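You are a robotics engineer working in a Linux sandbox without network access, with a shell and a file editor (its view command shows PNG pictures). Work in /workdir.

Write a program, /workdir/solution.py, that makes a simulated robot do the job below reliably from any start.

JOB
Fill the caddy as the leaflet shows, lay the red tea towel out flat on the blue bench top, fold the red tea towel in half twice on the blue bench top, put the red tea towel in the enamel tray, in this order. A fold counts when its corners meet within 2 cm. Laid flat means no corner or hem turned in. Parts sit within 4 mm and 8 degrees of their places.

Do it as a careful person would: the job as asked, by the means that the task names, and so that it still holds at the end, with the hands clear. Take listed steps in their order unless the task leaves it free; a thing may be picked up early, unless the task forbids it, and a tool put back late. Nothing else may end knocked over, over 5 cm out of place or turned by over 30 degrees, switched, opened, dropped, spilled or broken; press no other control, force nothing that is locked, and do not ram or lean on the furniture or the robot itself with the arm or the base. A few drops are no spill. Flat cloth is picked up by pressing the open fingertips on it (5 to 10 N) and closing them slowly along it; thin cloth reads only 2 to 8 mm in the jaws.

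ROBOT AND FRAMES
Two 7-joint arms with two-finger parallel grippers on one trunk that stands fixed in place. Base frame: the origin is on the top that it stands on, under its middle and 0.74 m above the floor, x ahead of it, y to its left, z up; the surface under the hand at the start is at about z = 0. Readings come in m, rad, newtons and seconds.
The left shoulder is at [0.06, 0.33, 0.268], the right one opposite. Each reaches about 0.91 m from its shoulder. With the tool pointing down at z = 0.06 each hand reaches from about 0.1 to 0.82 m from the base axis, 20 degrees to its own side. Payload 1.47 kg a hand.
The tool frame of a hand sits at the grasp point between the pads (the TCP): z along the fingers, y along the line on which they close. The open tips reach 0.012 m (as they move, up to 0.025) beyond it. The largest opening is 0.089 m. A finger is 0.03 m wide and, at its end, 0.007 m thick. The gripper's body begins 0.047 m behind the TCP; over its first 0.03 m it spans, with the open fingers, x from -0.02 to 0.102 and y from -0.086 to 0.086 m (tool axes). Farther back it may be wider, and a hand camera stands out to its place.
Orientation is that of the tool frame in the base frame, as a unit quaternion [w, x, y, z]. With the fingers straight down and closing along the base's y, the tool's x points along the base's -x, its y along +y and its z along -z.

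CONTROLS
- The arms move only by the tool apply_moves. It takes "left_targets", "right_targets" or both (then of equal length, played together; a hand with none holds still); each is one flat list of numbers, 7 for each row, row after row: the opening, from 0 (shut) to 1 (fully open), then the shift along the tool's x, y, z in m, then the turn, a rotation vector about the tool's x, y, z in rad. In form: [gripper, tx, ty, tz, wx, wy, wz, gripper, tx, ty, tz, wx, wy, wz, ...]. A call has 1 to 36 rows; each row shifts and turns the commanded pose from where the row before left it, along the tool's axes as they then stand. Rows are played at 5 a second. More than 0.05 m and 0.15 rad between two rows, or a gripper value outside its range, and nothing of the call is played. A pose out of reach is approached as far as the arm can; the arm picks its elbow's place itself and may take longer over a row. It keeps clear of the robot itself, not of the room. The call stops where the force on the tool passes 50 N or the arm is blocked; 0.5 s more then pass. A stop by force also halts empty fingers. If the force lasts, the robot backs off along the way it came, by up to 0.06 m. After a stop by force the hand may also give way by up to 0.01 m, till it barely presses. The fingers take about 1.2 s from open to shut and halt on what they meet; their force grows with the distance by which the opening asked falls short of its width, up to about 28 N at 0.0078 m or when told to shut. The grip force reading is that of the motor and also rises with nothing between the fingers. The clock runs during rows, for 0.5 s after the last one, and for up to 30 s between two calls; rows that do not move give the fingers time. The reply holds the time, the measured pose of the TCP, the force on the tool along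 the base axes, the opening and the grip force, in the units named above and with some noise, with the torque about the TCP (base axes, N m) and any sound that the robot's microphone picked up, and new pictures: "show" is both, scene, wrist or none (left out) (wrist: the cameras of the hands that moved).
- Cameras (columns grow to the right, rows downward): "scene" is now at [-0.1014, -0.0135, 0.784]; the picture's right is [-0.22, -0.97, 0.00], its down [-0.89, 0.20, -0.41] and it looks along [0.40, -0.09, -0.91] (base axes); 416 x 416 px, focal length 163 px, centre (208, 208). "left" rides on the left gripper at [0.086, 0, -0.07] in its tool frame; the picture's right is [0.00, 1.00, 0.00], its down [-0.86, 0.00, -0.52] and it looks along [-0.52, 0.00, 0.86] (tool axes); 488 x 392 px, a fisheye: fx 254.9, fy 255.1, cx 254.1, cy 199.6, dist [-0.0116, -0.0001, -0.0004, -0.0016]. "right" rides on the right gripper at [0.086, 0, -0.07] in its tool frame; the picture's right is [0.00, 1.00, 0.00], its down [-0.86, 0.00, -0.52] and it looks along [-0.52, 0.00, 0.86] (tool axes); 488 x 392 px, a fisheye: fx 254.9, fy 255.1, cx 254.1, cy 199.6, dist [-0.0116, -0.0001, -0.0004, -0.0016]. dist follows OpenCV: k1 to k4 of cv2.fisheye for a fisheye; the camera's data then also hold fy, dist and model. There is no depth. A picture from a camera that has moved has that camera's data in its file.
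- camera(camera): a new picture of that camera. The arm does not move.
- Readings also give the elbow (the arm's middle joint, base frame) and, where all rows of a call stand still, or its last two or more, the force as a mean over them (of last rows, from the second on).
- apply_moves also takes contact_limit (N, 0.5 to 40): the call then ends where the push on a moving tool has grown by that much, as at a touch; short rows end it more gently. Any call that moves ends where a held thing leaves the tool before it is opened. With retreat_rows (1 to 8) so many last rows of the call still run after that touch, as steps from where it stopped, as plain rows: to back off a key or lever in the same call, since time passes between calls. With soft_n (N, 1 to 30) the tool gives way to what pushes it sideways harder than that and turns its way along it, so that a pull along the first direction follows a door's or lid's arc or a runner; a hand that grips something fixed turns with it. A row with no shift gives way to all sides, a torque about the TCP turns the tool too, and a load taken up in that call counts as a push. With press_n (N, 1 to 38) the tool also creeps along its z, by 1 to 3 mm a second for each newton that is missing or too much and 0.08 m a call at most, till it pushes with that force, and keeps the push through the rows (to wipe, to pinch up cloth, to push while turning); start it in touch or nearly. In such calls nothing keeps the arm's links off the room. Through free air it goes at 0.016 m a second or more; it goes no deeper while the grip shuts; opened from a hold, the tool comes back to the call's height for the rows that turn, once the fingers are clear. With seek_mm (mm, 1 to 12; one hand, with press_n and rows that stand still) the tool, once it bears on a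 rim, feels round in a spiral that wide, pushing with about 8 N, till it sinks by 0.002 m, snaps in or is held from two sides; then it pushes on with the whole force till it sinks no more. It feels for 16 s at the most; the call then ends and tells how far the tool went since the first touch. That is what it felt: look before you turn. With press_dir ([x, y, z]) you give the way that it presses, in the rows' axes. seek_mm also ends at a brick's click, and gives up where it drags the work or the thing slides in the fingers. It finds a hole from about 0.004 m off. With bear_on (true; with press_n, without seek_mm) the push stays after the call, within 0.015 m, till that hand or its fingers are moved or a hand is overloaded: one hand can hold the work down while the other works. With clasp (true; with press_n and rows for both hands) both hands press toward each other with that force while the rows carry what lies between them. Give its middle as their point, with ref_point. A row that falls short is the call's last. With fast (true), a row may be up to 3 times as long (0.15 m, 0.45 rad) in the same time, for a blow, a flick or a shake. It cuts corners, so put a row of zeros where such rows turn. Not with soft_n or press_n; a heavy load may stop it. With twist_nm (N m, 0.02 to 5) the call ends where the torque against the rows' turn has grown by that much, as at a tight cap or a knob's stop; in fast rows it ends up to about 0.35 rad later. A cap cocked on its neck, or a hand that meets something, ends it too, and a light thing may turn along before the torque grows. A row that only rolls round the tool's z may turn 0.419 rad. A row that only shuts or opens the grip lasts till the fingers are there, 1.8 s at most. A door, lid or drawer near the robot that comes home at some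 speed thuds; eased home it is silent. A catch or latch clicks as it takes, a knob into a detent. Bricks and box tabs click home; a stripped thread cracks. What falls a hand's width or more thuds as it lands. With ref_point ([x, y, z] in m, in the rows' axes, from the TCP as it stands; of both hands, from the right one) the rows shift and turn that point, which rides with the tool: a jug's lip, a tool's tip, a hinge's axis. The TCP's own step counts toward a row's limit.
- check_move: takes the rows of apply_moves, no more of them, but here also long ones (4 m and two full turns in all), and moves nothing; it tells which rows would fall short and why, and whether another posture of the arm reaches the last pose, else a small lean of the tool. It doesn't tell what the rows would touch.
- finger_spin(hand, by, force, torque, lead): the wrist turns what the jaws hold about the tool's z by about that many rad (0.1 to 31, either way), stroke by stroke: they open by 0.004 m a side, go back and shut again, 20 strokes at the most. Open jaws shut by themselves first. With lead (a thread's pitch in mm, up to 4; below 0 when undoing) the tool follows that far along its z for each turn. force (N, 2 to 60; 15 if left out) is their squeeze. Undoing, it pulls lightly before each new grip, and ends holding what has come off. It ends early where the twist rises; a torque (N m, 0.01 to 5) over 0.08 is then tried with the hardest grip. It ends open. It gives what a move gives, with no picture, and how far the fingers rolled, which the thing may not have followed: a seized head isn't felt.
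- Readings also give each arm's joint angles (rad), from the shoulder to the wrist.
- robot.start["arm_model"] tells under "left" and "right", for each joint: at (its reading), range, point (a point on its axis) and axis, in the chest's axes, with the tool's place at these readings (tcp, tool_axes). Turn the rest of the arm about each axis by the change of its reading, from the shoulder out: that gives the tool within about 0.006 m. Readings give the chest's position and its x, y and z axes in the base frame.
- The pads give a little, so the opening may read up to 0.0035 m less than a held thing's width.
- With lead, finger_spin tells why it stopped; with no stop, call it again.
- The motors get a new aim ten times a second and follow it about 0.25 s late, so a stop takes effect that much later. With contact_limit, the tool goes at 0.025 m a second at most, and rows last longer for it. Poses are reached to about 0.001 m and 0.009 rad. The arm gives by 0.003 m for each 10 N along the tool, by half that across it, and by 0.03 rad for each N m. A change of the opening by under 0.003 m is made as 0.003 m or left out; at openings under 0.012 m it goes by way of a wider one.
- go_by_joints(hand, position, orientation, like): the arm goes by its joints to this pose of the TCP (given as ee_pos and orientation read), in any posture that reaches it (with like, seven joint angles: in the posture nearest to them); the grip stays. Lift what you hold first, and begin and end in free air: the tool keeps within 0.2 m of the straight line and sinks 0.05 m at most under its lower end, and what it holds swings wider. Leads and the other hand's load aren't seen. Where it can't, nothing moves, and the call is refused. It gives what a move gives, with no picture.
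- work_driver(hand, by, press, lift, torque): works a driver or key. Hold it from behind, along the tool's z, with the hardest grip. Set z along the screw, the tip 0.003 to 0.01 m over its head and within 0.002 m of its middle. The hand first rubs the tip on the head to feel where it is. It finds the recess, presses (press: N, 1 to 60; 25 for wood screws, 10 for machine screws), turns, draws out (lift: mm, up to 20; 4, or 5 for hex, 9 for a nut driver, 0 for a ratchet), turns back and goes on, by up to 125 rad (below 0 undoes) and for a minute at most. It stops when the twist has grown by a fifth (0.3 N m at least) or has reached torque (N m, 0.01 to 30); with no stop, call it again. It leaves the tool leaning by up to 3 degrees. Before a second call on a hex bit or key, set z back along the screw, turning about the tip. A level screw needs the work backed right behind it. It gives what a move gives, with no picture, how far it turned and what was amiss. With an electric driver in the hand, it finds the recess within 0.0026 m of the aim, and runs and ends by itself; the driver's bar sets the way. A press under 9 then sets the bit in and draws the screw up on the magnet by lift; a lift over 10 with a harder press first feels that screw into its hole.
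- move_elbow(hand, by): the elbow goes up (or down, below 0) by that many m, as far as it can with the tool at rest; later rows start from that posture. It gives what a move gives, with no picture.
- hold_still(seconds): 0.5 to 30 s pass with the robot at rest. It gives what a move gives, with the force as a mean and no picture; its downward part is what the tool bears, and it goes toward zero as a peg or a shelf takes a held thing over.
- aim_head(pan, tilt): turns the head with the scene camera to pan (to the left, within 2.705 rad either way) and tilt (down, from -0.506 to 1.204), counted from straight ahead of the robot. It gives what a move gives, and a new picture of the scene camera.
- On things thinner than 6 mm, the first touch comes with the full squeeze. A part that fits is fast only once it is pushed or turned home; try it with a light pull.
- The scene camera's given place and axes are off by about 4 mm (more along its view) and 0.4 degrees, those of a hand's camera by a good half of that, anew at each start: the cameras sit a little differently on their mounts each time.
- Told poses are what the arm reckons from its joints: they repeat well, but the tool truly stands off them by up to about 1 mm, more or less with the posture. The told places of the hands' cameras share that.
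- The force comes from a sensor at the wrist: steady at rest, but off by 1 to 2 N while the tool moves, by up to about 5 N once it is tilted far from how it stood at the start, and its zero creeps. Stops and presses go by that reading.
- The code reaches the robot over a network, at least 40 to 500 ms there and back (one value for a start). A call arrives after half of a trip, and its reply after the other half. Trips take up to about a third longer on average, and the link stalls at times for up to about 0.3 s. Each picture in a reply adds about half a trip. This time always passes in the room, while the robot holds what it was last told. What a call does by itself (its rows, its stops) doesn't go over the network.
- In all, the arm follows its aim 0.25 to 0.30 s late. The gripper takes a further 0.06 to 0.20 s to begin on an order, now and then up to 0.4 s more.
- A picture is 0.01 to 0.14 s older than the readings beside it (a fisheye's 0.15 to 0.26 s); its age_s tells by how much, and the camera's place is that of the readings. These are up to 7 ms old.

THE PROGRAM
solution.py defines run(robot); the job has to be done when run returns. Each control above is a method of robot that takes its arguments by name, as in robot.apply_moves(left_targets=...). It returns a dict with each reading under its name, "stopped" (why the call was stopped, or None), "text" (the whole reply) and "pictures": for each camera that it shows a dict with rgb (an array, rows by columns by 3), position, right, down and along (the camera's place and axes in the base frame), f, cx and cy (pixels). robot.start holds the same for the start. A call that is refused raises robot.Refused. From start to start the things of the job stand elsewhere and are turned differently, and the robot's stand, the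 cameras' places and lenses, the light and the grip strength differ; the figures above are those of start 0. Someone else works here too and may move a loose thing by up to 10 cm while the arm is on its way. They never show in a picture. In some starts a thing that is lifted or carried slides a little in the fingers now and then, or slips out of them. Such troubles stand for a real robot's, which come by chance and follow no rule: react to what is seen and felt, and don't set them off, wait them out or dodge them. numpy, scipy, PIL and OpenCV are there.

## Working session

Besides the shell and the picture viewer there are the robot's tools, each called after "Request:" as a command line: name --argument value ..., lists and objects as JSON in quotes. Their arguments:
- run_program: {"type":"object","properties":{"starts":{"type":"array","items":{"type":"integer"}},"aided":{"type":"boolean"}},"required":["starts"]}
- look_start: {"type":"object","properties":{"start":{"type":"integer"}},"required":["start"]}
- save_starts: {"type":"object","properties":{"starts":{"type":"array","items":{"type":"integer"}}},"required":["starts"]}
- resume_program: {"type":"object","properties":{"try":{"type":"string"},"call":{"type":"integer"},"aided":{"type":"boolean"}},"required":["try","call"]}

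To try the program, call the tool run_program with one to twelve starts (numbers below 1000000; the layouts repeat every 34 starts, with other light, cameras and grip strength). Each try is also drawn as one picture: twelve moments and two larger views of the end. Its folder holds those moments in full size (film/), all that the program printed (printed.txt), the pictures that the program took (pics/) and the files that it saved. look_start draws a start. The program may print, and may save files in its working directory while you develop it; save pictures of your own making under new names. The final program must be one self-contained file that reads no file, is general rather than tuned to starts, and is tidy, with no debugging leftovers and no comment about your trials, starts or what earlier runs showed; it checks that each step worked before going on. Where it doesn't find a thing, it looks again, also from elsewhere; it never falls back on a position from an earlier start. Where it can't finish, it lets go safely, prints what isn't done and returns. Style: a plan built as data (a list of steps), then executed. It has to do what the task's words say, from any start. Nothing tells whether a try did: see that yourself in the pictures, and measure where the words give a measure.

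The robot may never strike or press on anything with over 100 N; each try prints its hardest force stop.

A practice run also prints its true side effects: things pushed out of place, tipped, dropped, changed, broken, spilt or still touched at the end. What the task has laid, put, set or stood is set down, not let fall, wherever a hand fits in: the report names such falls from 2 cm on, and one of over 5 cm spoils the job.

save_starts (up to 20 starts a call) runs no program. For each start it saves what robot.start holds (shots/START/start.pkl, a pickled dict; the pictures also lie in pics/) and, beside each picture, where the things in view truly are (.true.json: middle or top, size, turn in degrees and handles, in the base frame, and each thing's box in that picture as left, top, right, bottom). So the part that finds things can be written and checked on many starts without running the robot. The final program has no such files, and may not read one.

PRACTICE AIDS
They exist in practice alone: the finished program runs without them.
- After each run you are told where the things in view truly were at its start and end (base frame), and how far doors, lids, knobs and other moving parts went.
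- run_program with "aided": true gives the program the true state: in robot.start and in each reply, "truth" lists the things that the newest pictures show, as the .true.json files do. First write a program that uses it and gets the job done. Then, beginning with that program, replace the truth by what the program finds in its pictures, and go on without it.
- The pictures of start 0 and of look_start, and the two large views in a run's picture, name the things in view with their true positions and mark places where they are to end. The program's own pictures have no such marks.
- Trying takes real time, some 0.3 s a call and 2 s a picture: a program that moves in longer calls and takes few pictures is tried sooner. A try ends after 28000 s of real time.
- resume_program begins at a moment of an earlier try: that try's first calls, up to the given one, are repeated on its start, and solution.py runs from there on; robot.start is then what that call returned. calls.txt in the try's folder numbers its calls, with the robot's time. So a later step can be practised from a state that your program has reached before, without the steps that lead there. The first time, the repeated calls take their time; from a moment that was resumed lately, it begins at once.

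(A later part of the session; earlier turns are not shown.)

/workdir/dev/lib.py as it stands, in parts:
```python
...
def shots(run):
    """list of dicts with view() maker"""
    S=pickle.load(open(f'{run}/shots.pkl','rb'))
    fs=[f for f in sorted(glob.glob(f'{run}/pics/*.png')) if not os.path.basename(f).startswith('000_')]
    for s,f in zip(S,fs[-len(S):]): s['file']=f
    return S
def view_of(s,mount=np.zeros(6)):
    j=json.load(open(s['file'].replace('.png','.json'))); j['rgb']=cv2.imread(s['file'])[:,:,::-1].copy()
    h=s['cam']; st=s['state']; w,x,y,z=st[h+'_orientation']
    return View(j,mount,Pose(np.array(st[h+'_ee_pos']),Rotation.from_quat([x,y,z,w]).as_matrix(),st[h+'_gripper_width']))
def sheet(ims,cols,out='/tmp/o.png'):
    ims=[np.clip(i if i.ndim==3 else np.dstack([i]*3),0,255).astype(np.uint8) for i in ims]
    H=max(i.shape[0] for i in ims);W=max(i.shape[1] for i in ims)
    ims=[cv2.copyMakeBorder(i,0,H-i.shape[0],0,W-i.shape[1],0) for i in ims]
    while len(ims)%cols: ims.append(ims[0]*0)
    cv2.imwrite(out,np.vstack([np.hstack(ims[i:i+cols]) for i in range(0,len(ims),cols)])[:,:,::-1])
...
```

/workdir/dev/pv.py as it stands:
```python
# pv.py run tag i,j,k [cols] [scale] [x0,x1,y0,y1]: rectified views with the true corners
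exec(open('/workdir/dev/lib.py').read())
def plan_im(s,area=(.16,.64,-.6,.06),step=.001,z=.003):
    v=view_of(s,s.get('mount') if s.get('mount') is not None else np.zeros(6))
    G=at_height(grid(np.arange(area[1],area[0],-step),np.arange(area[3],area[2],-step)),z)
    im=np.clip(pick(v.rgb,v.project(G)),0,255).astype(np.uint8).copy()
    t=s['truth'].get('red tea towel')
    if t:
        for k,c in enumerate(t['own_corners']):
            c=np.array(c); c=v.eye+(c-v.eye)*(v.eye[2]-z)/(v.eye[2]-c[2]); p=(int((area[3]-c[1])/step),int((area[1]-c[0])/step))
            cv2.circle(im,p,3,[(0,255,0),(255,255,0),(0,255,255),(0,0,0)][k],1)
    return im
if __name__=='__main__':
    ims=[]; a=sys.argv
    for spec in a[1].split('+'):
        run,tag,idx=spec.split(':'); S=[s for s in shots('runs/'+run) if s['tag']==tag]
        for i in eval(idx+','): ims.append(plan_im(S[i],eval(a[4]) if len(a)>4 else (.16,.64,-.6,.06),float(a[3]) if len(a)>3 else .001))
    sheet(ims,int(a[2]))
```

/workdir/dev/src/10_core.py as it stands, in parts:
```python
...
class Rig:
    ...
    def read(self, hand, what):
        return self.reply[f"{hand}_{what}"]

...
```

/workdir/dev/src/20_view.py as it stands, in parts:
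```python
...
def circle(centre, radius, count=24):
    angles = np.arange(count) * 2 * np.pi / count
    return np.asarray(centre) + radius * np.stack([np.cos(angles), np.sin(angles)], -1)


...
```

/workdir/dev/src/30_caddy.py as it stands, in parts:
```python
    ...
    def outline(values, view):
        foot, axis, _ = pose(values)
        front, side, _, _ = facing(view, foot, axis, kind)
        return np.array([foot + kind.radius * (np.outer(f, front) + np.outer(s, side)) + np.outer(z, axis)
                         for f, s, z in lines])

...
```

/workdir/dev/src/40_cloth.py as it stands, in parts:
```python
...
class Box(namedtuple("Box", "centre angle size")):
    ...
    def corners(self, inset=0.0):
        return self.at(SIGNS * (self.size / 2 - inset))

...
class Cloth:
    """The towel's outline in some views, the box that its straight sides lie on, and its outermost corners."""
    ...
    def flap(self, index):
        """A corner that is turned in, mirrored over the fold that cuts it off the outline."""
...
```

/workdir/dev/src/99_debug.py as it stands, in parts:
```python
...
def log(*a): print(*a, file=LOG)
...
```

Request:
run_program --starts '[2,6,7,11,33,4,23,30]' --aided true

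```text
start 2: the program ran to its end; ended at 1069 s after 502 calls; force stops 0; side effects: none; picture: runs/070_start2/film.png
truly, at the start (base frame, m): sauce caddy middle [0.481, -0.634, 0.017], turned 99.0 degrees; tomato sauce bottle middle [0.223, -0.537, 0.065], turned 164.0 degrees; mustard bottle middle [0.32, -0.835, 0.065], turned 127.0 degrees; relish bottle middle [0.25, -0.711, 0.065], turned 68.0 degrees; salt pot middle [0.521, -0.788, 0.035], turned -81.0 degrees; pepper pot middle [0.414, -0.846, 0.035], turned 29.0 degrees; herb pot middle [0.307, -0.634, 0.035], turned -90.0 degrees; red tea towel middle [0.318, -0.291, 0.003], its own corners [[0.39, -0.25, 0.002], [0.133, -0.088, 0.004], [0.307, -0.316, 0.002], [0.498, -0.494, 0.004]], 72% lying open; blue bench top top [0.24, -0.3, 0.0], turned 90.0 degrees; towel tray top [0.395, 0.045, 0.004], turned 90.0 degrees; leaflet middle [0.069, -0.622, 0.133], turned 87.0 degrees; enamel tray middle [0.395, 0.045, 0.015], turned 90.0 degrees
truly, at the end (base frame, m): sauce caddy middle [0.482, -0.632, 0.017], turned 99.0 degrees; tomato sauce bottle middle [0.463, -0.7, 0.073], turned 159.0 degrees; mustard bottle middle [0.452, -0.637, 0.073], turned 121.0 degrees; relish bottle middle [0.442, -0.576, 0.073], turned 62.0 degrees; salt pot middle [0.524, -0.69, 0.043], turned -87.0 degrees; pepper pot middle [0.515, -0.627, 0.043], turned 23.0 degrees; herb pot middle [0.504, -0.564, 0.043], turned -94.0 degrees; red tea towel middle [0.415, -0.288, 0.001], its own corners [[0.57, -0.153, 0.005], [0.264, -0.105, 0.006], [0.256, -0.496, 0.003], [0.566, -0.518, 0.001]], 90% lying open; blue bench top top [0.24, -0.3, 0.0], turned 90.0 degrees; towel tray top [0.395, 0.055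, 0.004], turned 92.0 degrees; enamel tray middle [0.395, 0.055, 0.015], turned 92.0 degrees
Trying again to lay the towel out flat: the towel does not lie flat.
Trying again to lay the towel out flat: the towel does not lie flat.
Stopped: the towel does not lie flat. Not done: lay the towel out flat; fold the towel in half; turn the folded towel to the bench's edge; fold the towel in half again; turn the towel's hems to the bench's edge; put the towel in the tray.

start 6: the program ran to its end; ended at 461 s after 264 calls; force stops 0; side effects: none; picture: runs/070_start6/film.png
truly, at the start (base frame, m): sauce caddy middle [0.489, -0.563, 0.017], turned 93.0 degrees; tomato sauce bottle middle [0.322, -0.533, 0.065], turned 14.0 degrees; mustard bottle middle [0.385, -0.569, 0.065], turned 88.0 degrees; relish bottle middle [0.344, -0.417, 0.065], turned -19.0 degrees; salt pot middle [0.267, -0.712, 0.035], turned -92.0 degrees; pepper pot middle [0.355, -0.724, 0.035], turned 61.0 degrees; herb pot middle [0.385, -0.648, 0.035], turned 36.0 degrees; red tea towel middle [0.398, -0.201, 0.003], its own corners [[0.471, -0.161, 0.002], [0.216, 0.004, 0.004], [0.387, -0.227, 0.002], [0.575, -0.407, 0.003]], 72% lying open; blue bench top top [0.24, -0.2, 0.0], turned 90.0 degrees; towel tray top [0.395, 0.145, 0.004], turned 90.0 degrees; leaflet middle [0.113, -0.644, 0.133], turned 85.0 degrees; enamel tray middle [0.395, 0.145, 0.015], turned 90.0 degrees
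truly, at the end (base frame, m): sauce caddy middle [0.487, -0.565, 0.017], turned 93.0 degrees; tomato sauce bottle middle [0.459, -0.631, 0.073], turned 16.0 degrees; mustard bottle middle [0.456, -0.567, 0.073], turned 76.0 degrees; relish bottle middle [0.452, -0.504, 0.073], turned -31.0 degrees; salt pot middle [0.522, -0.626, 0.043], turned -95.0 degrees; pepper pot middle [0.52, -0.563, 0.043], turned 63.0 degrees; herb pot middle [0.514, -0.5, 0.043], turned -171.0 degrees; red tea towel middle [0.418, -0.211, 0.001], its own corners [[0.562, 0.025, 0.002], [0.258, 0.015, 0.001], [0.272, -0.442, 0.001], [0.565, -0.427, 0.002]], 99% lying open; blue bench top top [0.24, -0.2, 0.0], turned 90.0 degrees; towel tray top [0.395, 0.145, 0.004], turned 90.0 degrees; enamel tray middle [0.395, 0.145, 0.015], turned 90.0 degrees
Trying again to fold the towel in half: the towel is not in the jaws.
Trying again to fold the towel in half: the towel is not in the jaws.
Stopped: the towel is not in the jaws. Not done: fold the towel in half; turn the folded towel to the bench's edge; fold the towel in half again; turn the towel's hems to the bench's edge; put the towel in the tray.

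start 7: the program ran to its end; ended at 566 s after 302 calls; force stops 0; side effects: none; picture: runs/070_start7/film.png
truly, at the start (base frame, m): sauce caddy middle [0.444, -0.643, 0.017], turned 94.0 degrees; tomato sauce bottle middle [0.12, -0.469, 0.065], turned 68.0 degrees; mustard bottle middle [0.255, -0.62, 0.065], turned 156.0 degrees; relish bottle middle [0.319, -0.547, 0.065], turned -94.0 degrees; salt pot middle [0.245, -0.727, 0.035], turned -84.0 degrees; pepper pot middle [0.351, -0.806, 0.035], turned -82.0 degrees; herb pot middle [0.281, -0.791, 0.035], turned -73.0 degrees; red tea towel middle [0.333, -0.303, 0.003], its own corners [[0.404, -0.261, 0.002], [0.143, -0.106, 0.004], [0.321, -0.329, 0.002], [0.518, -0.502, 0.004]], 72% lying open; blue bench top top [0.19, -0.3, 0.0], turned 90.0 degrees; towel tray top [0.345, 0.045, 0.004], turned 90.0 degrees; leaflet middle [0.001, -0.74, 0.133], turned 83.0 degrees; enamel tray middle [0.345, 0.045, 0.015], turned 90.0 degrees
truly, at the end (base frame, m): sauce caddy middle [0.441, -0.642, 0.017], turned 94.0 degrees; relish bottle middle [0.406, -0.582, 0.073], turned -92.0 degrees; pepper pot middle [0.474, -0.639, 0.043], turned -77.0 degrees; herb pot middle [0.47, -0.576, 0.043], turned -54.0 degrees; red tea towel middle [0.343, -0.013, 0.013], its own corners [[0.452, -0.121, 0.007], [0.45, -0.111, 0.001], [0.451, 0.127, 0.011], [0.448, 0.094, 0.005]], 39% lying open; blue bench top top [0.19, -0.3, 0.0], turned 90.0 degrees; towel tray top [0.345, 0.045, 0.004], turned 90.0 degrees; enamel tray middle [0.345, 0.045, 0.015], turned 90.0 degrees
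Trying again to fold the towel in half: the towel is not in the jaws.
Trying again to put the towel in the tray: the towel has not stayed folded: it covers 0.262 by 0.327 m.
Stopped: the towel's end does not hang over the bench's edge. Not done: put the towel in the tray.

start 11: the program ran to its end; ended at 602 s after 267 calls; force stops 0; side effects: none; picture: runs/070_start11/film.png
truly, at the start (base frame, m): sauce caddy middle [0.512, -0.637, 0.017], turned 93.0 degrees; tomato sauce bottle middle [0.344, -0.475, 0.065], turned 144.0 degrees; mustard bottle middle [0.334, -0.633, 0.065], turned -9.0 degrees; relish bottle middle [0.301, -0.559, 0.065], turned -144.0 degrees; salt pot middle [0.391, -0.752, 0.035], turned -5.0 degrees; pepper pot middle [0.327, -0.784, 0.035], turned -114.0 degrees; herb pot middle [0.394, -0.572, 0.035], turned -89.0 degrees; red tea towel middle [0.364, -0.24, 0.003], its own corners [[0.436, -0.199, 0.002], [0.18, -0.036, 0.004], [0.352, -0.265, 0.002], [0.543, -0.443, 0.004]], 72% lying open; blue bench top top [0.24, -0.25, 0.0], turned 90.0 degrees; towel tray top [0.395, 0.095, 0.004], turned 90.0 degrees; leaflet middle [0.08, -0.7, 0.133], turned 93.0 degrees; enamel tray middle [0.395, 0.095, 0.015], turned 90.0 degrees
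truly, at the end (base frame, m): sauce caddy middle [0.511, -0.637, 0.017], turned 93.0 degrees; relish bottle middle [0.476, -0.578, 0.073], turned -111.0 degrees; herb pot middle [0.539, -0.574, 0.043], turned -132.0 degrees; red tea towel middle [0.384, 0.095, 0.015], its own corners [[0.505, 0.114, 0.012], [0.312, 0.181, 0.005], [0.503, 0.17, 0.013], [0.506, 0.168, 0.005]], 27% lying open; blue bench top top [0.24, -0.25, 0.0], turned 90.0 degrees; towel tray top [0.395, 0.095, 0.004], turned 90.0 degrees; enamel tray middle [0.395, 0.095, 0.015], turned 90.0 degrees
Trying again to fold the towel in half: the towel is not in the jaws.
The caddy is filled, and the towel lies folded in the tray.

start 33: the program ran to its end; ended at 441 s after 245 calls; force stops 0; side effects: none; picture: runs/070_start33/film.png
truly, at the start (base frame, m): sauce caddy middle [0.447, -0.584, 0.017], turned -82.0 degrees; tomato sauce bottle middle [0.321, -0.472, 0.065], turned 178.0 degrees; mustard bottle middle [0.151, -0.745, 0.065], turned 73.0 degrees; relish bottle middle [0.19, -0.51, 0.065], turned 12.0 degrees; salt pot middle [0.336, -0.675, 0.035], turned -154.0 degrees; pepper pot middle [0.329, -0.77, 0.035], turned 120.0 degrees; herb pot middle [0.304, -0.558, 0.035], turned -167.0 degrees; red tea towel middle [0.334, -0.239, 0.003], its own corners [[0.406, -0.197, 0.002], [0.146, -0.04, 0.005], [0.322, -0.265, 0.002], [0.517, -0.44, 0.004]], 72% lying open; blue bench top top [0.19, -0.25, 0.0], turned 90.0 degrees; towel tray top [0.345, 0.095, 0.004], turned 90.0 degrees; leaflet middle [-0.013, -0.648, 0.133], turned 96.0 degrees; enamel tray middle [0.345, 0.095, 0.015], turned 90.0 degrees
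truly, at the end (base frame, m): sauce caddy middle [0.447, -0.584, 0.017], turned -82.0 degrees; tomato sauce bottle middle [0.469, -0.516, 0.073], turned 174.0 degrees; mustard bottle middle [0.477, -0.578, 0.073], turned 81.0 degrees; salt pot middle [0.406, -0.525, 0.043], turned -176.0 degrees; pepper pot middle [0.417, -0.587, 0.043], turned 97.0 degrees; red tea towel middle [0.344, 0.104, 0.008], its own corners [[0.458, 0.173, 0.006], [0.454, 0.175, 0.005], [0.448, 0.182, 0.007], [0.452, 0.173, 0.008]], 27% lying open; blue bench top top [0.19, -0.25, 0.0], turned 90.0 degrees; towel tray top [0.345, 0.097, 0.004], turned 91.0 degrees; enamel tray middle [0.345, 0.097, 0.015], turned 91.0 degrees
The caddy is filled, and the towel lies folded in the tray.

start 4: the program ran to its end; ended at 373 s after 206 calls; force stops 0; side effects: none; picture: runs/070_start4/film.png
truly, at the start (base frame, m): sauce caddy middle [0.49, -0.675, 0.017], turned 83.0 degrees; tomato sauce bottle middle [0.267, -0.471, 0.065], turned -164.0 degrees; mustard bottle middle [0.291, -0.551, 0.065], turned 171.0 degrees; relish bottle middle [0.268, -0.711, 0.065], turned 119.0 degrees; salt pot middle [0.263, -0.634, 0.035], turned 145.0 degrees; pepper pot middle [0.365, -0.527, 0.035], turned -10.0 degrees; herb pot middle [0.315, -0.822, 0.035], turned -14.0 degrees; red tea towel middle [0.401, -0.303, 0.003], its own corners [[0.476, -0.266, 0.002], [0.228, -0.09, 0.004], [0.388, -0.327, 0.002], [0.569, -0.516, 0.004]], 72% lying open; blue bench top top [0.24, -0.3, 0.0], turned 90.0 degrees; towel tray top [0.395, 0.045, 0.004], turned 90.0 degrees; leaflet middle [0.038, -0.659, 0.133], turned 95.0 degrees; enamel tray middle [0.395, 0.045, 0.015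], turned 90.0 degrees
truly, at the end (base frame, m): sauce caddy middle [0.489, -0.675, 0.017], turned 83.0 degrees; tomato sauce bottle middle [0.451, -0.733, 0.073], turned -175.0 degrees; mustard bottle middle [0.458, -0.671, 0.073], turned 165.0 degrees; salt pot middle [0.513, -0.741, 0.043], turned 139.0 degrees; pepper pot middle [0.522, -0.679, 0.043], turned -16.0 degrees; red tea towel middle [0.393, -0.318, 0.004], its own corners [[0.31, -0.164, 0.011], [0.275, -0.079, 0.001], [0.259, -0.537, 0.001], [0.57, -0.515, 0.001]], 75% lying open; blue bench top top [0.24, -0.3, 0.0], turned 90.0 degrees; towel tray top [0.395, 0.045, 0.004], turned 90.0 degrees; enamel tray middle [0.395, 0.045, 0.015], turned 90.0 degrees
Trying again to fold the towel in half: the towel is not in the jaws.
Stopped: the arms have no room for a move. Not done: fold the towel in half; turn the folded towel to the bench's edge; fold the towel in half again; turn the towel's hems to the bench's edge; put the towel in the tray.

start 23: the program ran to its end; ended at 340 s after 181 calls; force stops 0; side effects: none; picture: runs/070_start23/film.png
truly, at the start (base frame, m): sauce caddy middle [0.453, -0.595, 0.017], turned 93.0 degrees; tomato sauce bottle middle [0.202, -0.586, 0.065], turned -147.0 degrees; mustard bottle middle [0.162, -0.73, 0.065], turned 142.0 degrees; relish bottle middle [0.291, -0.811, 0.065], turned -20.0 degrees; salt pot middle [0.172, -0.481, 0.035], turned -77.0 degrees; pepper pot middle [0.322, -0.703, 0.035], turned -148.0 degrees; herb pot middle [0.313, -0.601, 0.035], turned 117.0 degrees; red tea towel middle [0.367, -0.245, 0.003], its own corners [[0.44, -0.205, 0.002], [0.185, -0.039, 0.004], [0.356, -0.27, 0.002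], [0.544, -0.451, 0.003]], 72% lying open; blue bench top top [0.19, -0.25, 0.0], turned 90.0 degrees; towel tray top [0.345, 0.095, 0.004], turned 90.0 degrees; leaflet middle [0.009, -0.67, 0.133], turned 93.0 degrees; enamel tray middle [0.345, 0.095, 0.015], turned 90.0 degrees
truly, at the end (base frame, m): sauce caddy middle [0.453, -0.595, 0.017], turned 93.0 degrees; tomato sauce bottle middle [0.427, -0.661, 0.073], turned -144.0 degrees; mustard bottle middle [0.423, -0.598, 0.073], turned 145.0 degrees; relish bottle middle [0.421, -0.535, 0.073], turned -17.0 degrees; salt pot middle [0.487, -0.656, 0.043], turned -75.0 degrees; pepper pot middle [0.485, -0.594, 0.043], turned -129.0 degrees; herb pot middle [0.482, -0.532, 0.043], turned 180.0 degrees; red tea towel middle [0.342, -0.266, 0.004], its own corners [[0.329, -0.059, 0.003], [0.222, -0.031, 0.001], [0.222, -0.481, 0.019], [0.522, -0.455, 0.001]], 71% lying open; blue bench top top [0.19, -0.25, 0.0], turned 90.0 degrees; towel tray top [0.345, 0.095, 0.004], turned 90.0 degrees; enamel tray middle [0.345, 0.095, 0.015], turned 90.0 degrees
Trying again to fold the towel in half: the towel is not in the jaws.
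Stopped: the arms have no room for a move. Not done: fold the towel in half; turn the folded towel to the bench's edge; fold the towel in half again; turn the towel's hems to the bench's edge; put the towel in the tray.

start 30: the program ran to its end; ended at 519 s after 233 calls; force stops 0; side effects: none; picture: runs/070_start30/film.png
truly, at the start (base frame, m): sauce caddy middle [0.513, -0.635, 0.017], turned 94.0 degrees; tomato sauce bottle middle [0.349, -0.544, 0.065], turned -131.0 degrees; mustard bottle middle [0.248, -0.613, 0.065], turned 166.0 degrees; relish bottle middle [0.283, -0.691, 0.065], turned -81.0 degrees; salt pot middle [0.432, -0.825, 0.035], turned 125.0 degrees; pepper pot middle [0.366, -0.624, 0.035], turned -82.0 degrees; herb pot middle [0.382, -0.702, 0.035], turned 155.0 degrees; red tea towel middle [0.377, -0.287, 0.003], its own corners [[0.45, -0.245, 0.002], [0.192, -0.085, 0.004], [0.365, -0.313, 0.002], [0.557, -0.491, 0.004]], 72% lying open; blue bench top top [0.24, -0.3, 0.0], turned 90.0 degrees; towel tray top [0.395, 0.045, 0.004], turned 90.0 degrees; leaflet middle [0.087, -0.652, 0.133], turned 91.0 degrees; enamel tray middle [0.395, 0.045, 0.015], turned 90.0 degrees
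truly, at the end (base frame, m): sauce caddy middle [0.513, -0.635, 0.017], turned 94.0 degrees; mustard bottle middle [0.483, -0.638, 0.073], turned 169.0 degrees; relish bottle middle [0.479, -0.575, 0.073], turned -77.0 degrees; herb pot middle [0.542, -0.572, 0.043], turned -156.0 degrees; red tea towel middle [0.374, 0.057, 0.019], its own corners [[0.497, 0.11, 0.005], [0.322, 0.107, 0.007], [0.504, 0.121, 0.006], [0.503, 0.111, 0.007]], 26% lying open; blue bench top top [0.24, -0.3, 0.0], turned 90.0 degrees; towel tray top [0.395, 0.045, 0.004], turned 90.0 degrees; enamel tray middle [0.395, 0.045, 0.015], turned 90.0 degrees
The caddy is filled, and the towel lies folded in the tray.
```

```bash
cd /workdir && cat > dev/tl.sh <<'E'
#!/bin/bash
# towel log without the per-call lines
for d in "$@"; do echo "== $d"; sed -n '/^STEP\( lay\|$\)/,$p' runs/$d/log.txt | grep -v '^  #\|^  File\|^    \|^  >> *$\|^BERTH\|^TRAY\|^EDGE\|^  SEEN\|^FAILED' | sed 's/^TOWEL [^[]*\[/T [/; s/, /,/g; s/ open / o/; s/ top / t/' | cut -c1-150; done
E
dev/tl.sh 070_start2 | head -24; dev/tl.sh 070_start6 070_start4 | grep -v "^FLAPS"; grep -h GRIP runs/070_*/log.txt | tr '\n' ' '
```

```text
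== 070_start2
STEP lay the towel out flat call 98
T [[390,-250,2],[133,-88,4],[307,-316,2],[498,-494,4]] o0.72 t0.025 gaps 01 303 32 261 | 03 266 12 286 02 106 13 545
FLAPS [0.1105 0.0133 0.133  0.0079] [0.1556 0.123  0.1626 0.0801] dent 0.0931
T [[481,-269,2],[252,-75,2],[392,-325,2],[569,-520,5]] o0.71 t0.026 gaps 01 300 32 263 | 03 265 12 286 02 105 13 546
FLAPS [0.1268 0.0123 0.1372 0.0082] [0.1191 0.0045 0.142  0.0054] dent 0.0932
FLAP depth 0.137 [ 0.3999 -0.3433] [-0.5519 -0.8339]
FLAP depth 0.127 [ 0.4461 -0.2573] [0.3987 0.9171]
T [[585,-73,5],[284,-107,7],[296,-469,2],[580,-429,1]] o0.79 t0.033 gaps 01 302 32 286 | 03 356 12 362 02 490 13 437
FLAPS [0.025  0.0134 0.0191 0.0131] [0.0405 0.0245 0.0655 0.0974] dent 0.0786
T [[599,-135,3],[287,-130,7],[254,-483,2],[518,-502,1]] o0.82 t0.029 gaps 01 312 32 264 | 03 375 12 354 02 490 13 437
FLAPS [0.0097 0.0156 0.0186 0.011 ] [0.0455 0.0404 0.0424 0.0591] dent 0.0419
T [[569,-144,3],[258,-104,5],[264,-495,2],[572,-510,1]] o0.9 t0.02 gaps 01 313 32 308 | 03 366 12 391 02 465 13 513
FLAPS [0.0126 0.014  0.0196 0.0087] [0.032  0.0054 0.0314 0.017 ] dent 0.0290
T [[574,-105,7],[265,-135,5],[270,-507,3],[574,-482,1]] o0.84 t0.016 gaps 01 310 32 305 | 03 377 12 372 02 504 13 464
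FLAPS [0.0083 0.0131 0.0126 0.0099] [0.002  0.0316 0.0206 0.0441] dent 0.0310
T [[564,-158,4],[257,-104,6],[256,-495,4],[564,-516,1]] o0.89 t0.016 gaps 01 311 32 308 | 03 358 12 391 02 456 13 513
FLAPS [0.0177 0.0152 0.0141 0.01  ] [0.046  0.0073 0.0303 0.0135] dent 0.0384
T [[567,-112,5],[256,-133,5],[271,-504,4],[576,-480,1]] o0.87 t0.015 gaps 01 311 32 305 | 03 368 12 371 02 491 13 472
FLAPS [0.0139 0.014  0.0139 0.0094] [0.0091 0.03   0.023  0.0462] dent 0.0403
T [[564,-158,5],[259,-103,5],[256,-493,4],[564,-516,1]] o0.9 t0.015 gaps 01 309 32 308 | 03 358 12 390 02 455 13 513
FLAPS [0.0185 0.0145 0.0134 0.0101] [0.046  0.0073 0.0314 0.0135] dent 0.0346
T [[569,-108,6],[260,-140,6],[274,-506,4],[578,-482,1]] o0.86 t0.017 gaps 01 310 32 304 | 03 374 12 366 02 495 13 467
FLAPS [0.016  0.0112 0.0132 0.0095] [0.0014 0.0308 0.0219 0.0455] dent 0.0434
== 070_start6
STEP lay the towel out flat call 95
T [[471,-161,2],[216,4,4],[387,-227,2],[575,-407,3]] o0.72 t0.025 gaps 01 303 32 260 | 03 267 12 287 02 106 13 545
T [[483,-173,2],[249,15,3],[396,-233,2],[570,-426,3]] o0.72 t0.026 gaps 01 300 32 259 | 03 267 12 288 02 105 13 545
FLAP depth 0.127 [ 0.3748 -0.2449] [-0.5592 -0.829 ]
FLAP depth 0.113 [ 0.4906 -0.1647] [0.3746 0.9272]
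T [[564,31,7],[260,9,1],[265,-439,14],[573,-400,1]] o0.92 t0.014 gaps 01 304 32 310 | 03 431 12 448 02 557 13 515
T [[567,24,1],[253,15,1],[256,-440,1],[570,-435,1]] o1.0 t0.004 gaps 01 314 32 314 | 03 459 12 455 02 558 13 550
STEP fold the towel in half call 153
GRIP [0.0037,0.0037]
RETRY the towel is not in the jaws
  >> stopped in row 1 (right hand): the force on the tool changed by as much as was asked; the commanded pose now lies on the row's line,as far along 
T [[564,19,1],[258,15,1],[257,-441,1],[555,-434,1]] o0.99 t0.013 gaps 01 306 32 298 | 03 453 12 456 02 553 13 538
T [[564,20,1],[257,17,1],[258,-439,1],[562,-426,1]] o0.99 t0.012 gaps 01 307 32 304 | 03 446 12 456 02 551 13 537
T [[564,29,1],[253,17,1],[272,-441,1],[578,-419,1]] o1.0 t0.012 gaps 01 311 32 306 | 03 448 12 458 02 553 13 543
T [[567,24,1],[260,19,1],[263,-434,1],[572,-424,1]] o1.0 t0.01 gaps 01 307 32 309 | 03 448 12 453 02 549 13 541
STEP fold the towel in half call 210
GRIP [0.0039,0.0032]
RETRY the towel is not in the jaws
  >> stopped in row 1 (left hand): the force on the tool changed by as much as was asked; the commanded pose now lies on the row's line,as far along a
T [[566,24,1],[261,19,1],[267,-438,1],[562,-427,2]] o0.99 t0.014 gaps 01 305 32 295 | 03 451 12 457 02 550 13 538
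T [[566,24,1],[260,22,1],[262,-435,1],[563,-425,1]] o1.0 t0.012 gaps 01 306 32 301 | 03 449 12 457 02 550 13 540
T [[564,28,1],[253,17,1],[267,-439,1],[572,-423,1]] o1.0 t0.012 gaps 01 311 32 305 | 03 451 12 456 02 553 13 543
STEP fold the towel in half call 255
GRIP [0.0044,0.0032]
<run_path>.Failed: the towel is not in the jaws

  >> stopped in row 1 (left hand): the force on the tool changed by as much as was asked; the commanded pose now lies on the row's line,as far along a
== 070_start4
STEP lay the towel out flat call 107
T [[476,-266,2],[228,-90,4],[388,-327,2],[569,-516,4]] o0.72 t0.024 gaps 01 304 32 261 | 03 266 12 285 02 107 13 545
T [[487,-278,2],[255,-86,3],[397,-334,2],[569,-533,5]] o0.72 t0.026 gaps 01 301 32 263 | 03 267 12 285 02 105 13 546
FLAP depth 0.129 [ 0.3753 -0.3422] [-0.5446 -0.8387]
FLAP depth 0.113 [ 0.4889 -0.2673] [0.3907 0.9205]
T [[566,-69,1],[264,-96,1],[268,-539,14],[574,-501,1]] o0.92 t0.014 gaps 01 303 32 308 | 03 432 12 443 02 556 13 510
T [[573,-81,1],[259,-84,1],[259,-539,12],[570,-539,1]] o1.0 t0.012 gaps 01 314 32 311 | 03 458 12 455 02 555 13 551
STEP fold the towel in half call 165
GRIP [0.0043,0.0047]
GRIP [0.0027,0.0023]
GRIP [0.0023]
RETRY the towel is not in the jaws
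T [[307,-174,11],[270,-89,1],[257,-541,9],[565,-528,1]] o0.75 t0.035 gaps 01 93 32 308 | 03 438 12 452 02 370 13 528
T [[310,-164,11],[275,-79,1],[259,-537,1],[570,-515,1]] o0.75 t0.031 gaps 01 92 32 311 | 03 436 12 458 02 376 13 526
FLAP depth 0.133 [ 0.347  -0.1611] [0.9397 0.342 ]
  >> REFUSED go_by_joints it found no way there; nothing moved
<run_path>.Failed: the towel is not in the jaws

During handling of the above exception,another exception occurred:

Traceback (most recent call last):
Refused: it found no way there; nothing moved

During handling of the above exception,another exception occurred:

Traceback (most recent call last):
<run_path>.Failed: the arms have no room for a move

GRIP [0.0024, 0.0037] GRIP [0.0024, 0.0027] GRIP [0.0024, 0.0027] GRIP [0.0024, 0.0027] GRIP [0.0027] GRIP [0.0027] GRIP [0.0027] GRIP [0.0027] GRIP [0.0037] GRIP [0.0031] GRIP [0.0031] GRIP [0.004, 0.0036] GRIP [0.0029, 0.0029] GRIP [0.0029] GRIP [0.0027, 0.0024] GRIP [0.0024, 0.0024] GRIP [0.0024, 0.0024] GRIP [0.0027] GRIP [0.0027] GRIP [0.0027] GRIP [0.0027] GRIP [0.0027] GRIP [0.0027] GRIP [0.0027] GRIP [0.0068, 0.0043] GRIP [0.0068, 0.0023] GRIP [0.0068, 0.0023] GRIP [0.0029] GRIP [0.0029] GRIP [0.0029] GRIP [0.0029] GRIP [0.0036] GRIP [0.0036] GRIP [0.0036] GRIP [0.0043, 0.0047] GRIP [0.0027, 0.0023] GRIP [0.0023] GRIP [0.0037, 0.0037] GRIP [0.0039, 0.0032] GRIP [0.0044, 0.0032] GRIP [0.0044, 0.004] GRIP [0.0024, 0.0028] GRIP [0.0024, 0.0028] GRIP [0.0024, 0.0028] GRIP [0.0028] GRIP [0.0028] GRIP [0.0028] GRIP [0.0028] GRIP [0.0032] GRIP [0.0028] GRIP [0.0028] 
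```

```bash
cd /workdir && grep -A5 "GRIP \[0.0037, 0.0037" runs/070_start6/log.txt | cut -c1-130; grep -A5 "GRIP \[0.0043" runs/070_start4/log.txt | cut -c1-130;  dev/tl.sh 070_start7 070_start11 070_start30 070_start33| grep -v "^FLAP\|^GRIP\|^  >>" | awk '/^==/{p=0} /^STEP fold the towel in half call/{p=1} p||/^==/' | cut -c1-140
```

```text
GRIP [0.0037, 0.0037]
RETRY the towel is not in the jaws
  >> stopped in row 1 (right hand): the force on the tool changed by as much as was asked; the commanded pose now lies on the row'
  #158 apply r [0.5352, -0.4193, 0.0265] F [-0.6, -0.1, 1.6] w 0.0032 4.2 t 278.6 elb [ 0.22 -0.36  0.52]
  #159 apply l [0.5385, 0.0033, 0.0266] F [0.6, -0.2, 1.9] w 0.0232 0.0 t 280.6 elb [0.24 0.21 0.47]
  #160 apply l [0.5385, 0.0036, 0.1989] F [-0.3, -0.3, 0.1] w 0.0232 0.0 t 282.4 elb [0.2  0.24 0.52]
GRIP [0.0043, 0.0047]
  #170 apply l [0.3501, -0.0998, 0.0768] F [0.0, -1.8, 0.0] w 0.0027 3.6 t 309.3 elb [0.14 0.21 0.53]
  #170 apply r [0.3441, -0.5263, 0.0772] F [0.5, 2.7, 0.0] w 0.0023 28.0 t 309.3 elb [ 0.06 -0.33  0.57]
GRIP [0.0027, 0.0023]
  #171 apply r [0.5323, -0.5164, 0.0459] F [-2.2, 5.0, 0.2] w 0.0023 27.8 t 312.6 elb [ 0.21 -0.39  0.52]
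GRIP [0.0023]
== 070_start7
STEP fold the towel in half call 178
RETRY the towel is not in the jaws
T [[519,-83,4],[210,-82,1],[206,-539,1],[507,-533,2]] o0.98 t0.014 gaps 01 309 32 301 | 03 450 12 457 02 553 13 540
T [[522,-78,4],[211,-81,1],[216,-537,1],[521,-522,2]] o1.0 t0.013 gaps 01 311 32 305 | 03 444 12 456 02 551 13 539
STEP fold the towel in half call 211
BELOW left [ 0.21  -0.083] [ 0.211 -0.085]
T [[304,-78,52],[209,-84,1],[221,-540,1],[308,-529,56]] o0.56 t0.071 gaps 01 107 32 103 | 03 451 12 456 02 472 13 459
BELOW right [ 0.217 -0.536] [ 0.221 -0.538]
T [[304,-78,52],[209,-84,1],[221,-540,1],[308,-529,56]] o0.56 t0.071 gaps 01 107 32 103 | 03 451 12 456 02 472 13 459
T [[213,-77,9],[209,-85,1],[214,-539,1],[219,-532,18]] o0.51 t0.018 gaps 01 12 32 19 | 03 455 12 454 02 462 13 447
STEP turn the folded towel to the bench's edge call 231
T [[103,-249,10],[112,-254,1],[566,-245,-4],[560,-241,17]] o0.52 t0.017 gaps 01 13 32 22 | 03 457 12 454 02 463 13 448
OUT [0.    0.003]
STEP fold the towel in half again call 242
BELOW right [ 0.3001 -0.2643] [ 0.303 -0.275]
T [[307,-270,10],[315,-274,1],[442,-224,132],[419,-212,119]] o0.3 t0.133 gaps 01 12 32 29 | 03 166 12 189 02 187 13 169
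T [[303,-272,3],[312,-275,1],[298,-275,7],[297,-278,3]] o0.28 t0.026 gaps 01 9 32 5 | 03 8 12 15 02 7 13 15
STEP turn the towel's hems to the bench's edge call 255
T [[548,-168,2],[540,-164,1],[554,-164,6],[554,-162,2]] o0.28 t0.027 gaps 01 9 32 4 | 03 8 12 14 02 8 13 14
OUT [-0.007 -0.005]
T [[554,-163,2],[546,-160,1],[559,-159,6],[559,-157,2]] o0.29 t0.027 gaps 01 8 32 4 | 03 7 12 13 02 7 13 13
OUT [-0.001  0.002]
STEP put the towel in the tray call 270
T [[452,-121,7],[450,-111,1],[451,127,11],[448,94,5]] o0.39 t0.039 gaps 01 11 32 33 | 03 215 12 238 02 248 13 205
RIM 0.1301
RETRY the towel has not stayed folded: it covers 0.262 by 0.327 m
T [[452,-121,7],[450,-111,1],[451,127,11],[448,94,5]] o0.39 t0.039 gaps 01 11 32 33 | 03 215 12 238 02 248 13 205
OUT [-0.109 -0.115]
<run_path>.Failed: the towel has not stayed folded: it covers 0.262 by 0.327 m

During handling of the above exception,another exception occurred:

Traceback (most recent call last):
<run_path>.Failed: the towel's end does not hang over the bench's edge

== 070_start11
STEP fold the towel in half call 148
RETRY the towel is not in the jaws
T [[567,-29,1],[262,-33,1],[259,-489,1],[557,-482,1]] o0.99 t0.012 gaps 01 305 32 298 | 03 453 12 456 02 553 13 537
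T [[567,-29,1],[261,-33,1],[260,-490,1],[565,-476,1]] o0.99 t0.011 gaps 01 306 32 305 | 03 447 12 457 02 553 13 537
T [[567,-24,1],[257,-34,1],[272,-492,1],[579,-473,1]] o1.0 t0.011 gaps 01 310 32 307 | 03 449 12 458 02 553 13 544
T [[574,-31,1],[264,-30,1],[258,-481,1],[567,-480,1]] o0.99 t0.01 gaps 01 310 32 309 | 03 449 12 451 02 549 13 542
STEP fold the towel in half call 199
BELOW left [ 0.266 -0.031] [ 0.267 -0.031]
T [[360,-29,53],[266,-29,1],[257,-486,1],[350,-472,55]] o0.57 t0.071 gaps 01 107 32 108 | 03 443 12 457 02 471 13 454
BELOW right [ 0.258 -0.481] [ 0.258 -0.486]
T [[360,-29,53],[266,-29,1],[257,-486,1],[350,-472,55]] o0.57 t0.071 gaps 01 107 32 108 | 03 443 12 457 02 471 13 454
T [[270,-27,12],[267,-32,1],[249,-488,1],[255,-481,18]] o0.51 t0.018 gaps 01 12 32 19 | 03 454 12 456 02 461 13 449
STEP turn the folded towel to the bench's edge call 219
T [[153,-198,12],[158,-201,1],[614,-195,-2],[608,-190,17]] o0.52 t0.017 gaps 01 12 32 20 | 03 455 12 456 02 461 13 450
OUT [0.002 0.004]
STEP fold the towel in half again call 230
BELOW right [ 0.2981 -0.2157] [ 0.3  -0.22]
T [[304,-213,12],[309,-216,1],[443,-175,132],[426,-168,125]] o0.29 t0.132 gaps 01 12 32 19 | 03 172 12 191 02 187 13 177
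T [[296,-219,3],[301,-219,1],[297,-219,8],[296,-222,4]] o0.26 t0.026 gaps 01 5 32 5 | 03 3 12 8 02 5 13 6
STEP turn the towel's hems to the bench's edge call 243
T [[609,-123,3],[604,-123,1],[608,-122,7],[609,-120,4]] o0.27 t0.026 gaps 01 5 32 3 | 03 3 12 7 02 4 13 6
OUT [-0.001 -0.002]
STEP put the towel in the tray call 251
T [[505,114,12],[312,181,5],[503,170,13],[506,168,5]] o0.27 t0.034 gaps 01 204 32 8 | 03 54 12 191 02 56 13 194
RIM -0.0157
== 070_start30
STEP fold the towel in half call 160
BELOW left [ 0.258 -0.079] [ 0.26 -0.09]
T [[351,-72,54],[255,-82,1],[263,-538,1],[366,-519,49]] o0.58 t0.067 gaps 01 110 32 115 | 03 447 12 456 02 477 13 453
BELOW right [ 0.258 -0.531] [ 0.266 -0.535]
T [[352,-72,54],[255,-82,1],[263,-538,1],[366,-519,49]] o0.58 t0.067 gaps 01 110 32 115 | 03 447 12 456 02 477 13 453
T [[264,-84,11],[255,-83,1],[259,-538,1],[266,-534,10]] o0.52 t0.017 gaps 01 13 32 12 | 03 450 12 455 02 454 13 451
STEP turn the folded towel to the bench's edge call 178
T [[155,-249,11],[154,-257,1],[610,-255,1],[606,-248,10]] o0.52 t0.017 gaps 01 12 32 12 | 03 451 12 456 02 455 13 452
OUT [ 0.01  -0.001]
STEP fold the towel in half again call 189
BELOW right [ 0.3101 -0.2667] [ 0.311 -0.269]
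T [[312,-264,11],[311,-272,1],[435,-229,128],[424,-214,122]] o0.29 t0.135 gaps 01 12 32 19 | 03 165 12 182 02 173 13 175
T [[310,-267,3],[309,-272,1],[307,-278,6],[305,-270,4]] o0.28 t0.025 gaps 01 5 32 8 | 03 5 12 8 02 11 13 5
STEP turn the towel's hems to the bench's edge call 202
T [[593,-170,3],[595,-165,1],[596,-157,5],[598,-167,4]] o0.28 t0.025 gaps 01 5 32 10 | 03 5 12 9 02 13 13 4
OUT [-0.015  0.004]
T [[604,-175,3],[606,-170,1],[607,-162,5],[609,-173,4]] o0.28 t0.025 gaps 01 5 32 11 | 03 5 12 9 02 13 13 5
OUT [-0.001  0.009]
STEP put the towel in the tray call 217
T [[497,110,5],[322,107,7],[504,121,6],[503,111,7]] o0.26 t0.051 gaps 01 175 32 10 | 03 6 12 182 02 13 13 181
RIM -0.0035
== 070_start33
STEP fold the towel in half call 162
BELOW left [ 0.213 -0.024] [ 0.212 -0.028]
T [[309,-21,66],[211,-26,1],[209,-479,5],[302,-476,54]] o0.57 t0.069 gaps 01 117 32 105 | 03 455 12 453 02 472 13 462
BELOW right [ 0.208 -0.477] [ 0.207 -0.48 ]
T [[309,-21,66],[211,-26,1],[209,-479,5],[302,-475,54]] o0.57 t0.069 gaps 01 117 32 105 | 03 454 12 453 02 472 13 461
T [[214,-24,8],[213,-29,1],[195,-479,1],[207,-480,13]] o0.51 t0.017 gaps 01 8 32 16 | 03 456 12 450 02 455 13 451
STEP turn the folded towel to the bench's edge call 182
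T [[104,-204,8],[109,-205,1],[562,-203,2],[562,-193,13]] o0.52 t0.016 gaps 01 8 32 14 | 03 458 12 453 02 458 13 453
OUT [0.019 0.006]
STEP fold the towel in half again call 193
BELOW right [ 0.2999 -0.2187] [ 0.295 -0.216]
T [[297,-214,8],[302,-215,1],[428,-187,119],[425,-178,121]] o0.3 t0.126 gaps 01 8 32 9 | 03 174 12 174 02 173 13 175
T [[290,-216,2],[295,-216,1],[297,-224,4],[292,-217,4]] o0.27 t0.03 gaps 01 5 32 8 | 03 3 12 8 02 10 13 4
STEP turn the towel's hems to the bench's edge call 206
T [[548,-113,2],[543,-113,1],[541,-104,3],[546,-112,4]] o0.28 t0.028 gaps 01 5 32 9 | 03 3 12 9 02 11 13 4
OUT [-0.021 -0.003]
T [[562,-113,2],[556,-113,1],[554,-104,3],[559,-112,4]] o0.27 t0.027 gaps 01 6 32 9 | 03 3 12 9 02 12 13 4
OUT [-0.008  0.011]
T [[563,-114,2],[557,-113,1],[555,-104,3],[560,-113,4]] o0.27 t0.028 gaps 01 6 32 10 | 03 3 12 9 02 12 13 4
OUT [-0.004  0.012]
STEP put the towel in the tray call 229
T [[458,173,6],[454,175,5],[448,182,7],[452,173,8]] o0.27 t0.031 gaps 01 4 32 9 | 03 6 12 9 02 13 13 4
RIM -0.0157
```

```bash
cd /workdir && cat > dev/cv.py <<'E'
# cv.py run:index[,index2]+... : outline, box and flaps of the views taken at the lay-flat step
exec(open('/workdir/dev/pv.py').read().split("if __name__")[0])
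def draw(S,area=(.17,.63,-.58,.06),step=.001):
    im=plan_im(S[0],area,step); c=Cloth([view_of(s,s['mount']) for s in S])
    P=lambda p:(int((area[3]-p[1])/step),int((area[1]-p[0])/step))
    for p in c.outline[::3]: cv2.circle(im,P(p),0,(255,255,0),1)
    cv2.polylines(im,[np.array([P(p) for p in c.box.corners()])],True,(0,255,0),1)
    for k in range(4):
        f=c.flap(k)
        if f.depth>.026: cv2.line(im,P(f.corner),P(f.corner-(2*f.depth-.017)*f.outward),(255,0,255),1)
    return im
if __name__=='__main__':
    ims=[]
    for spec in sys.argv[1].split('+'):
        run,idx=spec.split(':'); S=[s for s in shots('runs/'+run) if s['tag'].startswith('lay')]
        ims.append(draw([S[i] for i in eval(idx+',')]))
    sheet(ims,int(sys.argv[2]))
E
grep -n "pic\|TOWEL" runs/070_start2/log.txt | sed -n '/lay/,$p' | head -0; sed -n '/^STEP lay/,$p' runs/070_start2/log.txt | grep "pic\|SEEN" | head -14 | cut -c1-120;  python3 dev/cv.py 070_start2:4+070_start2:5+070_start2:8+065_start7:4 2
```

```text
  #100 pic 21 right
  #102 pic 22 right
  #104 pic 23 right
  #107 pic 24 right
  #109 pic 25 right
  #111 pic 26 right
  SEEN True [ 0.315  -0.2934] 7.0 [0.3115 0.446 ] [[444, -169], [136, -91], [177, -384], [495, -492]]
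  #121 pic 27 right
  #123 pic 28 right
  SEEN True [ 0.4005 -0.3001] 4.5 [0.3057 0.468 ] [[541, -191], [254, -77], [259, -383], [566, -520]]
  #144 pic 29 right
  SEEN True [ 0.4383 -0.2519] 11.5 [0.3704 0.4035] [[582, -37], [282, -80], [295, -471], [577, -428]]
  #154 pic 30 right
  SEEN True [ 0.4228 -0.2929] -6.5 [0.3171 0.4238] [[603, -104], [288, -102], [252, -483], [514, -501]]
```

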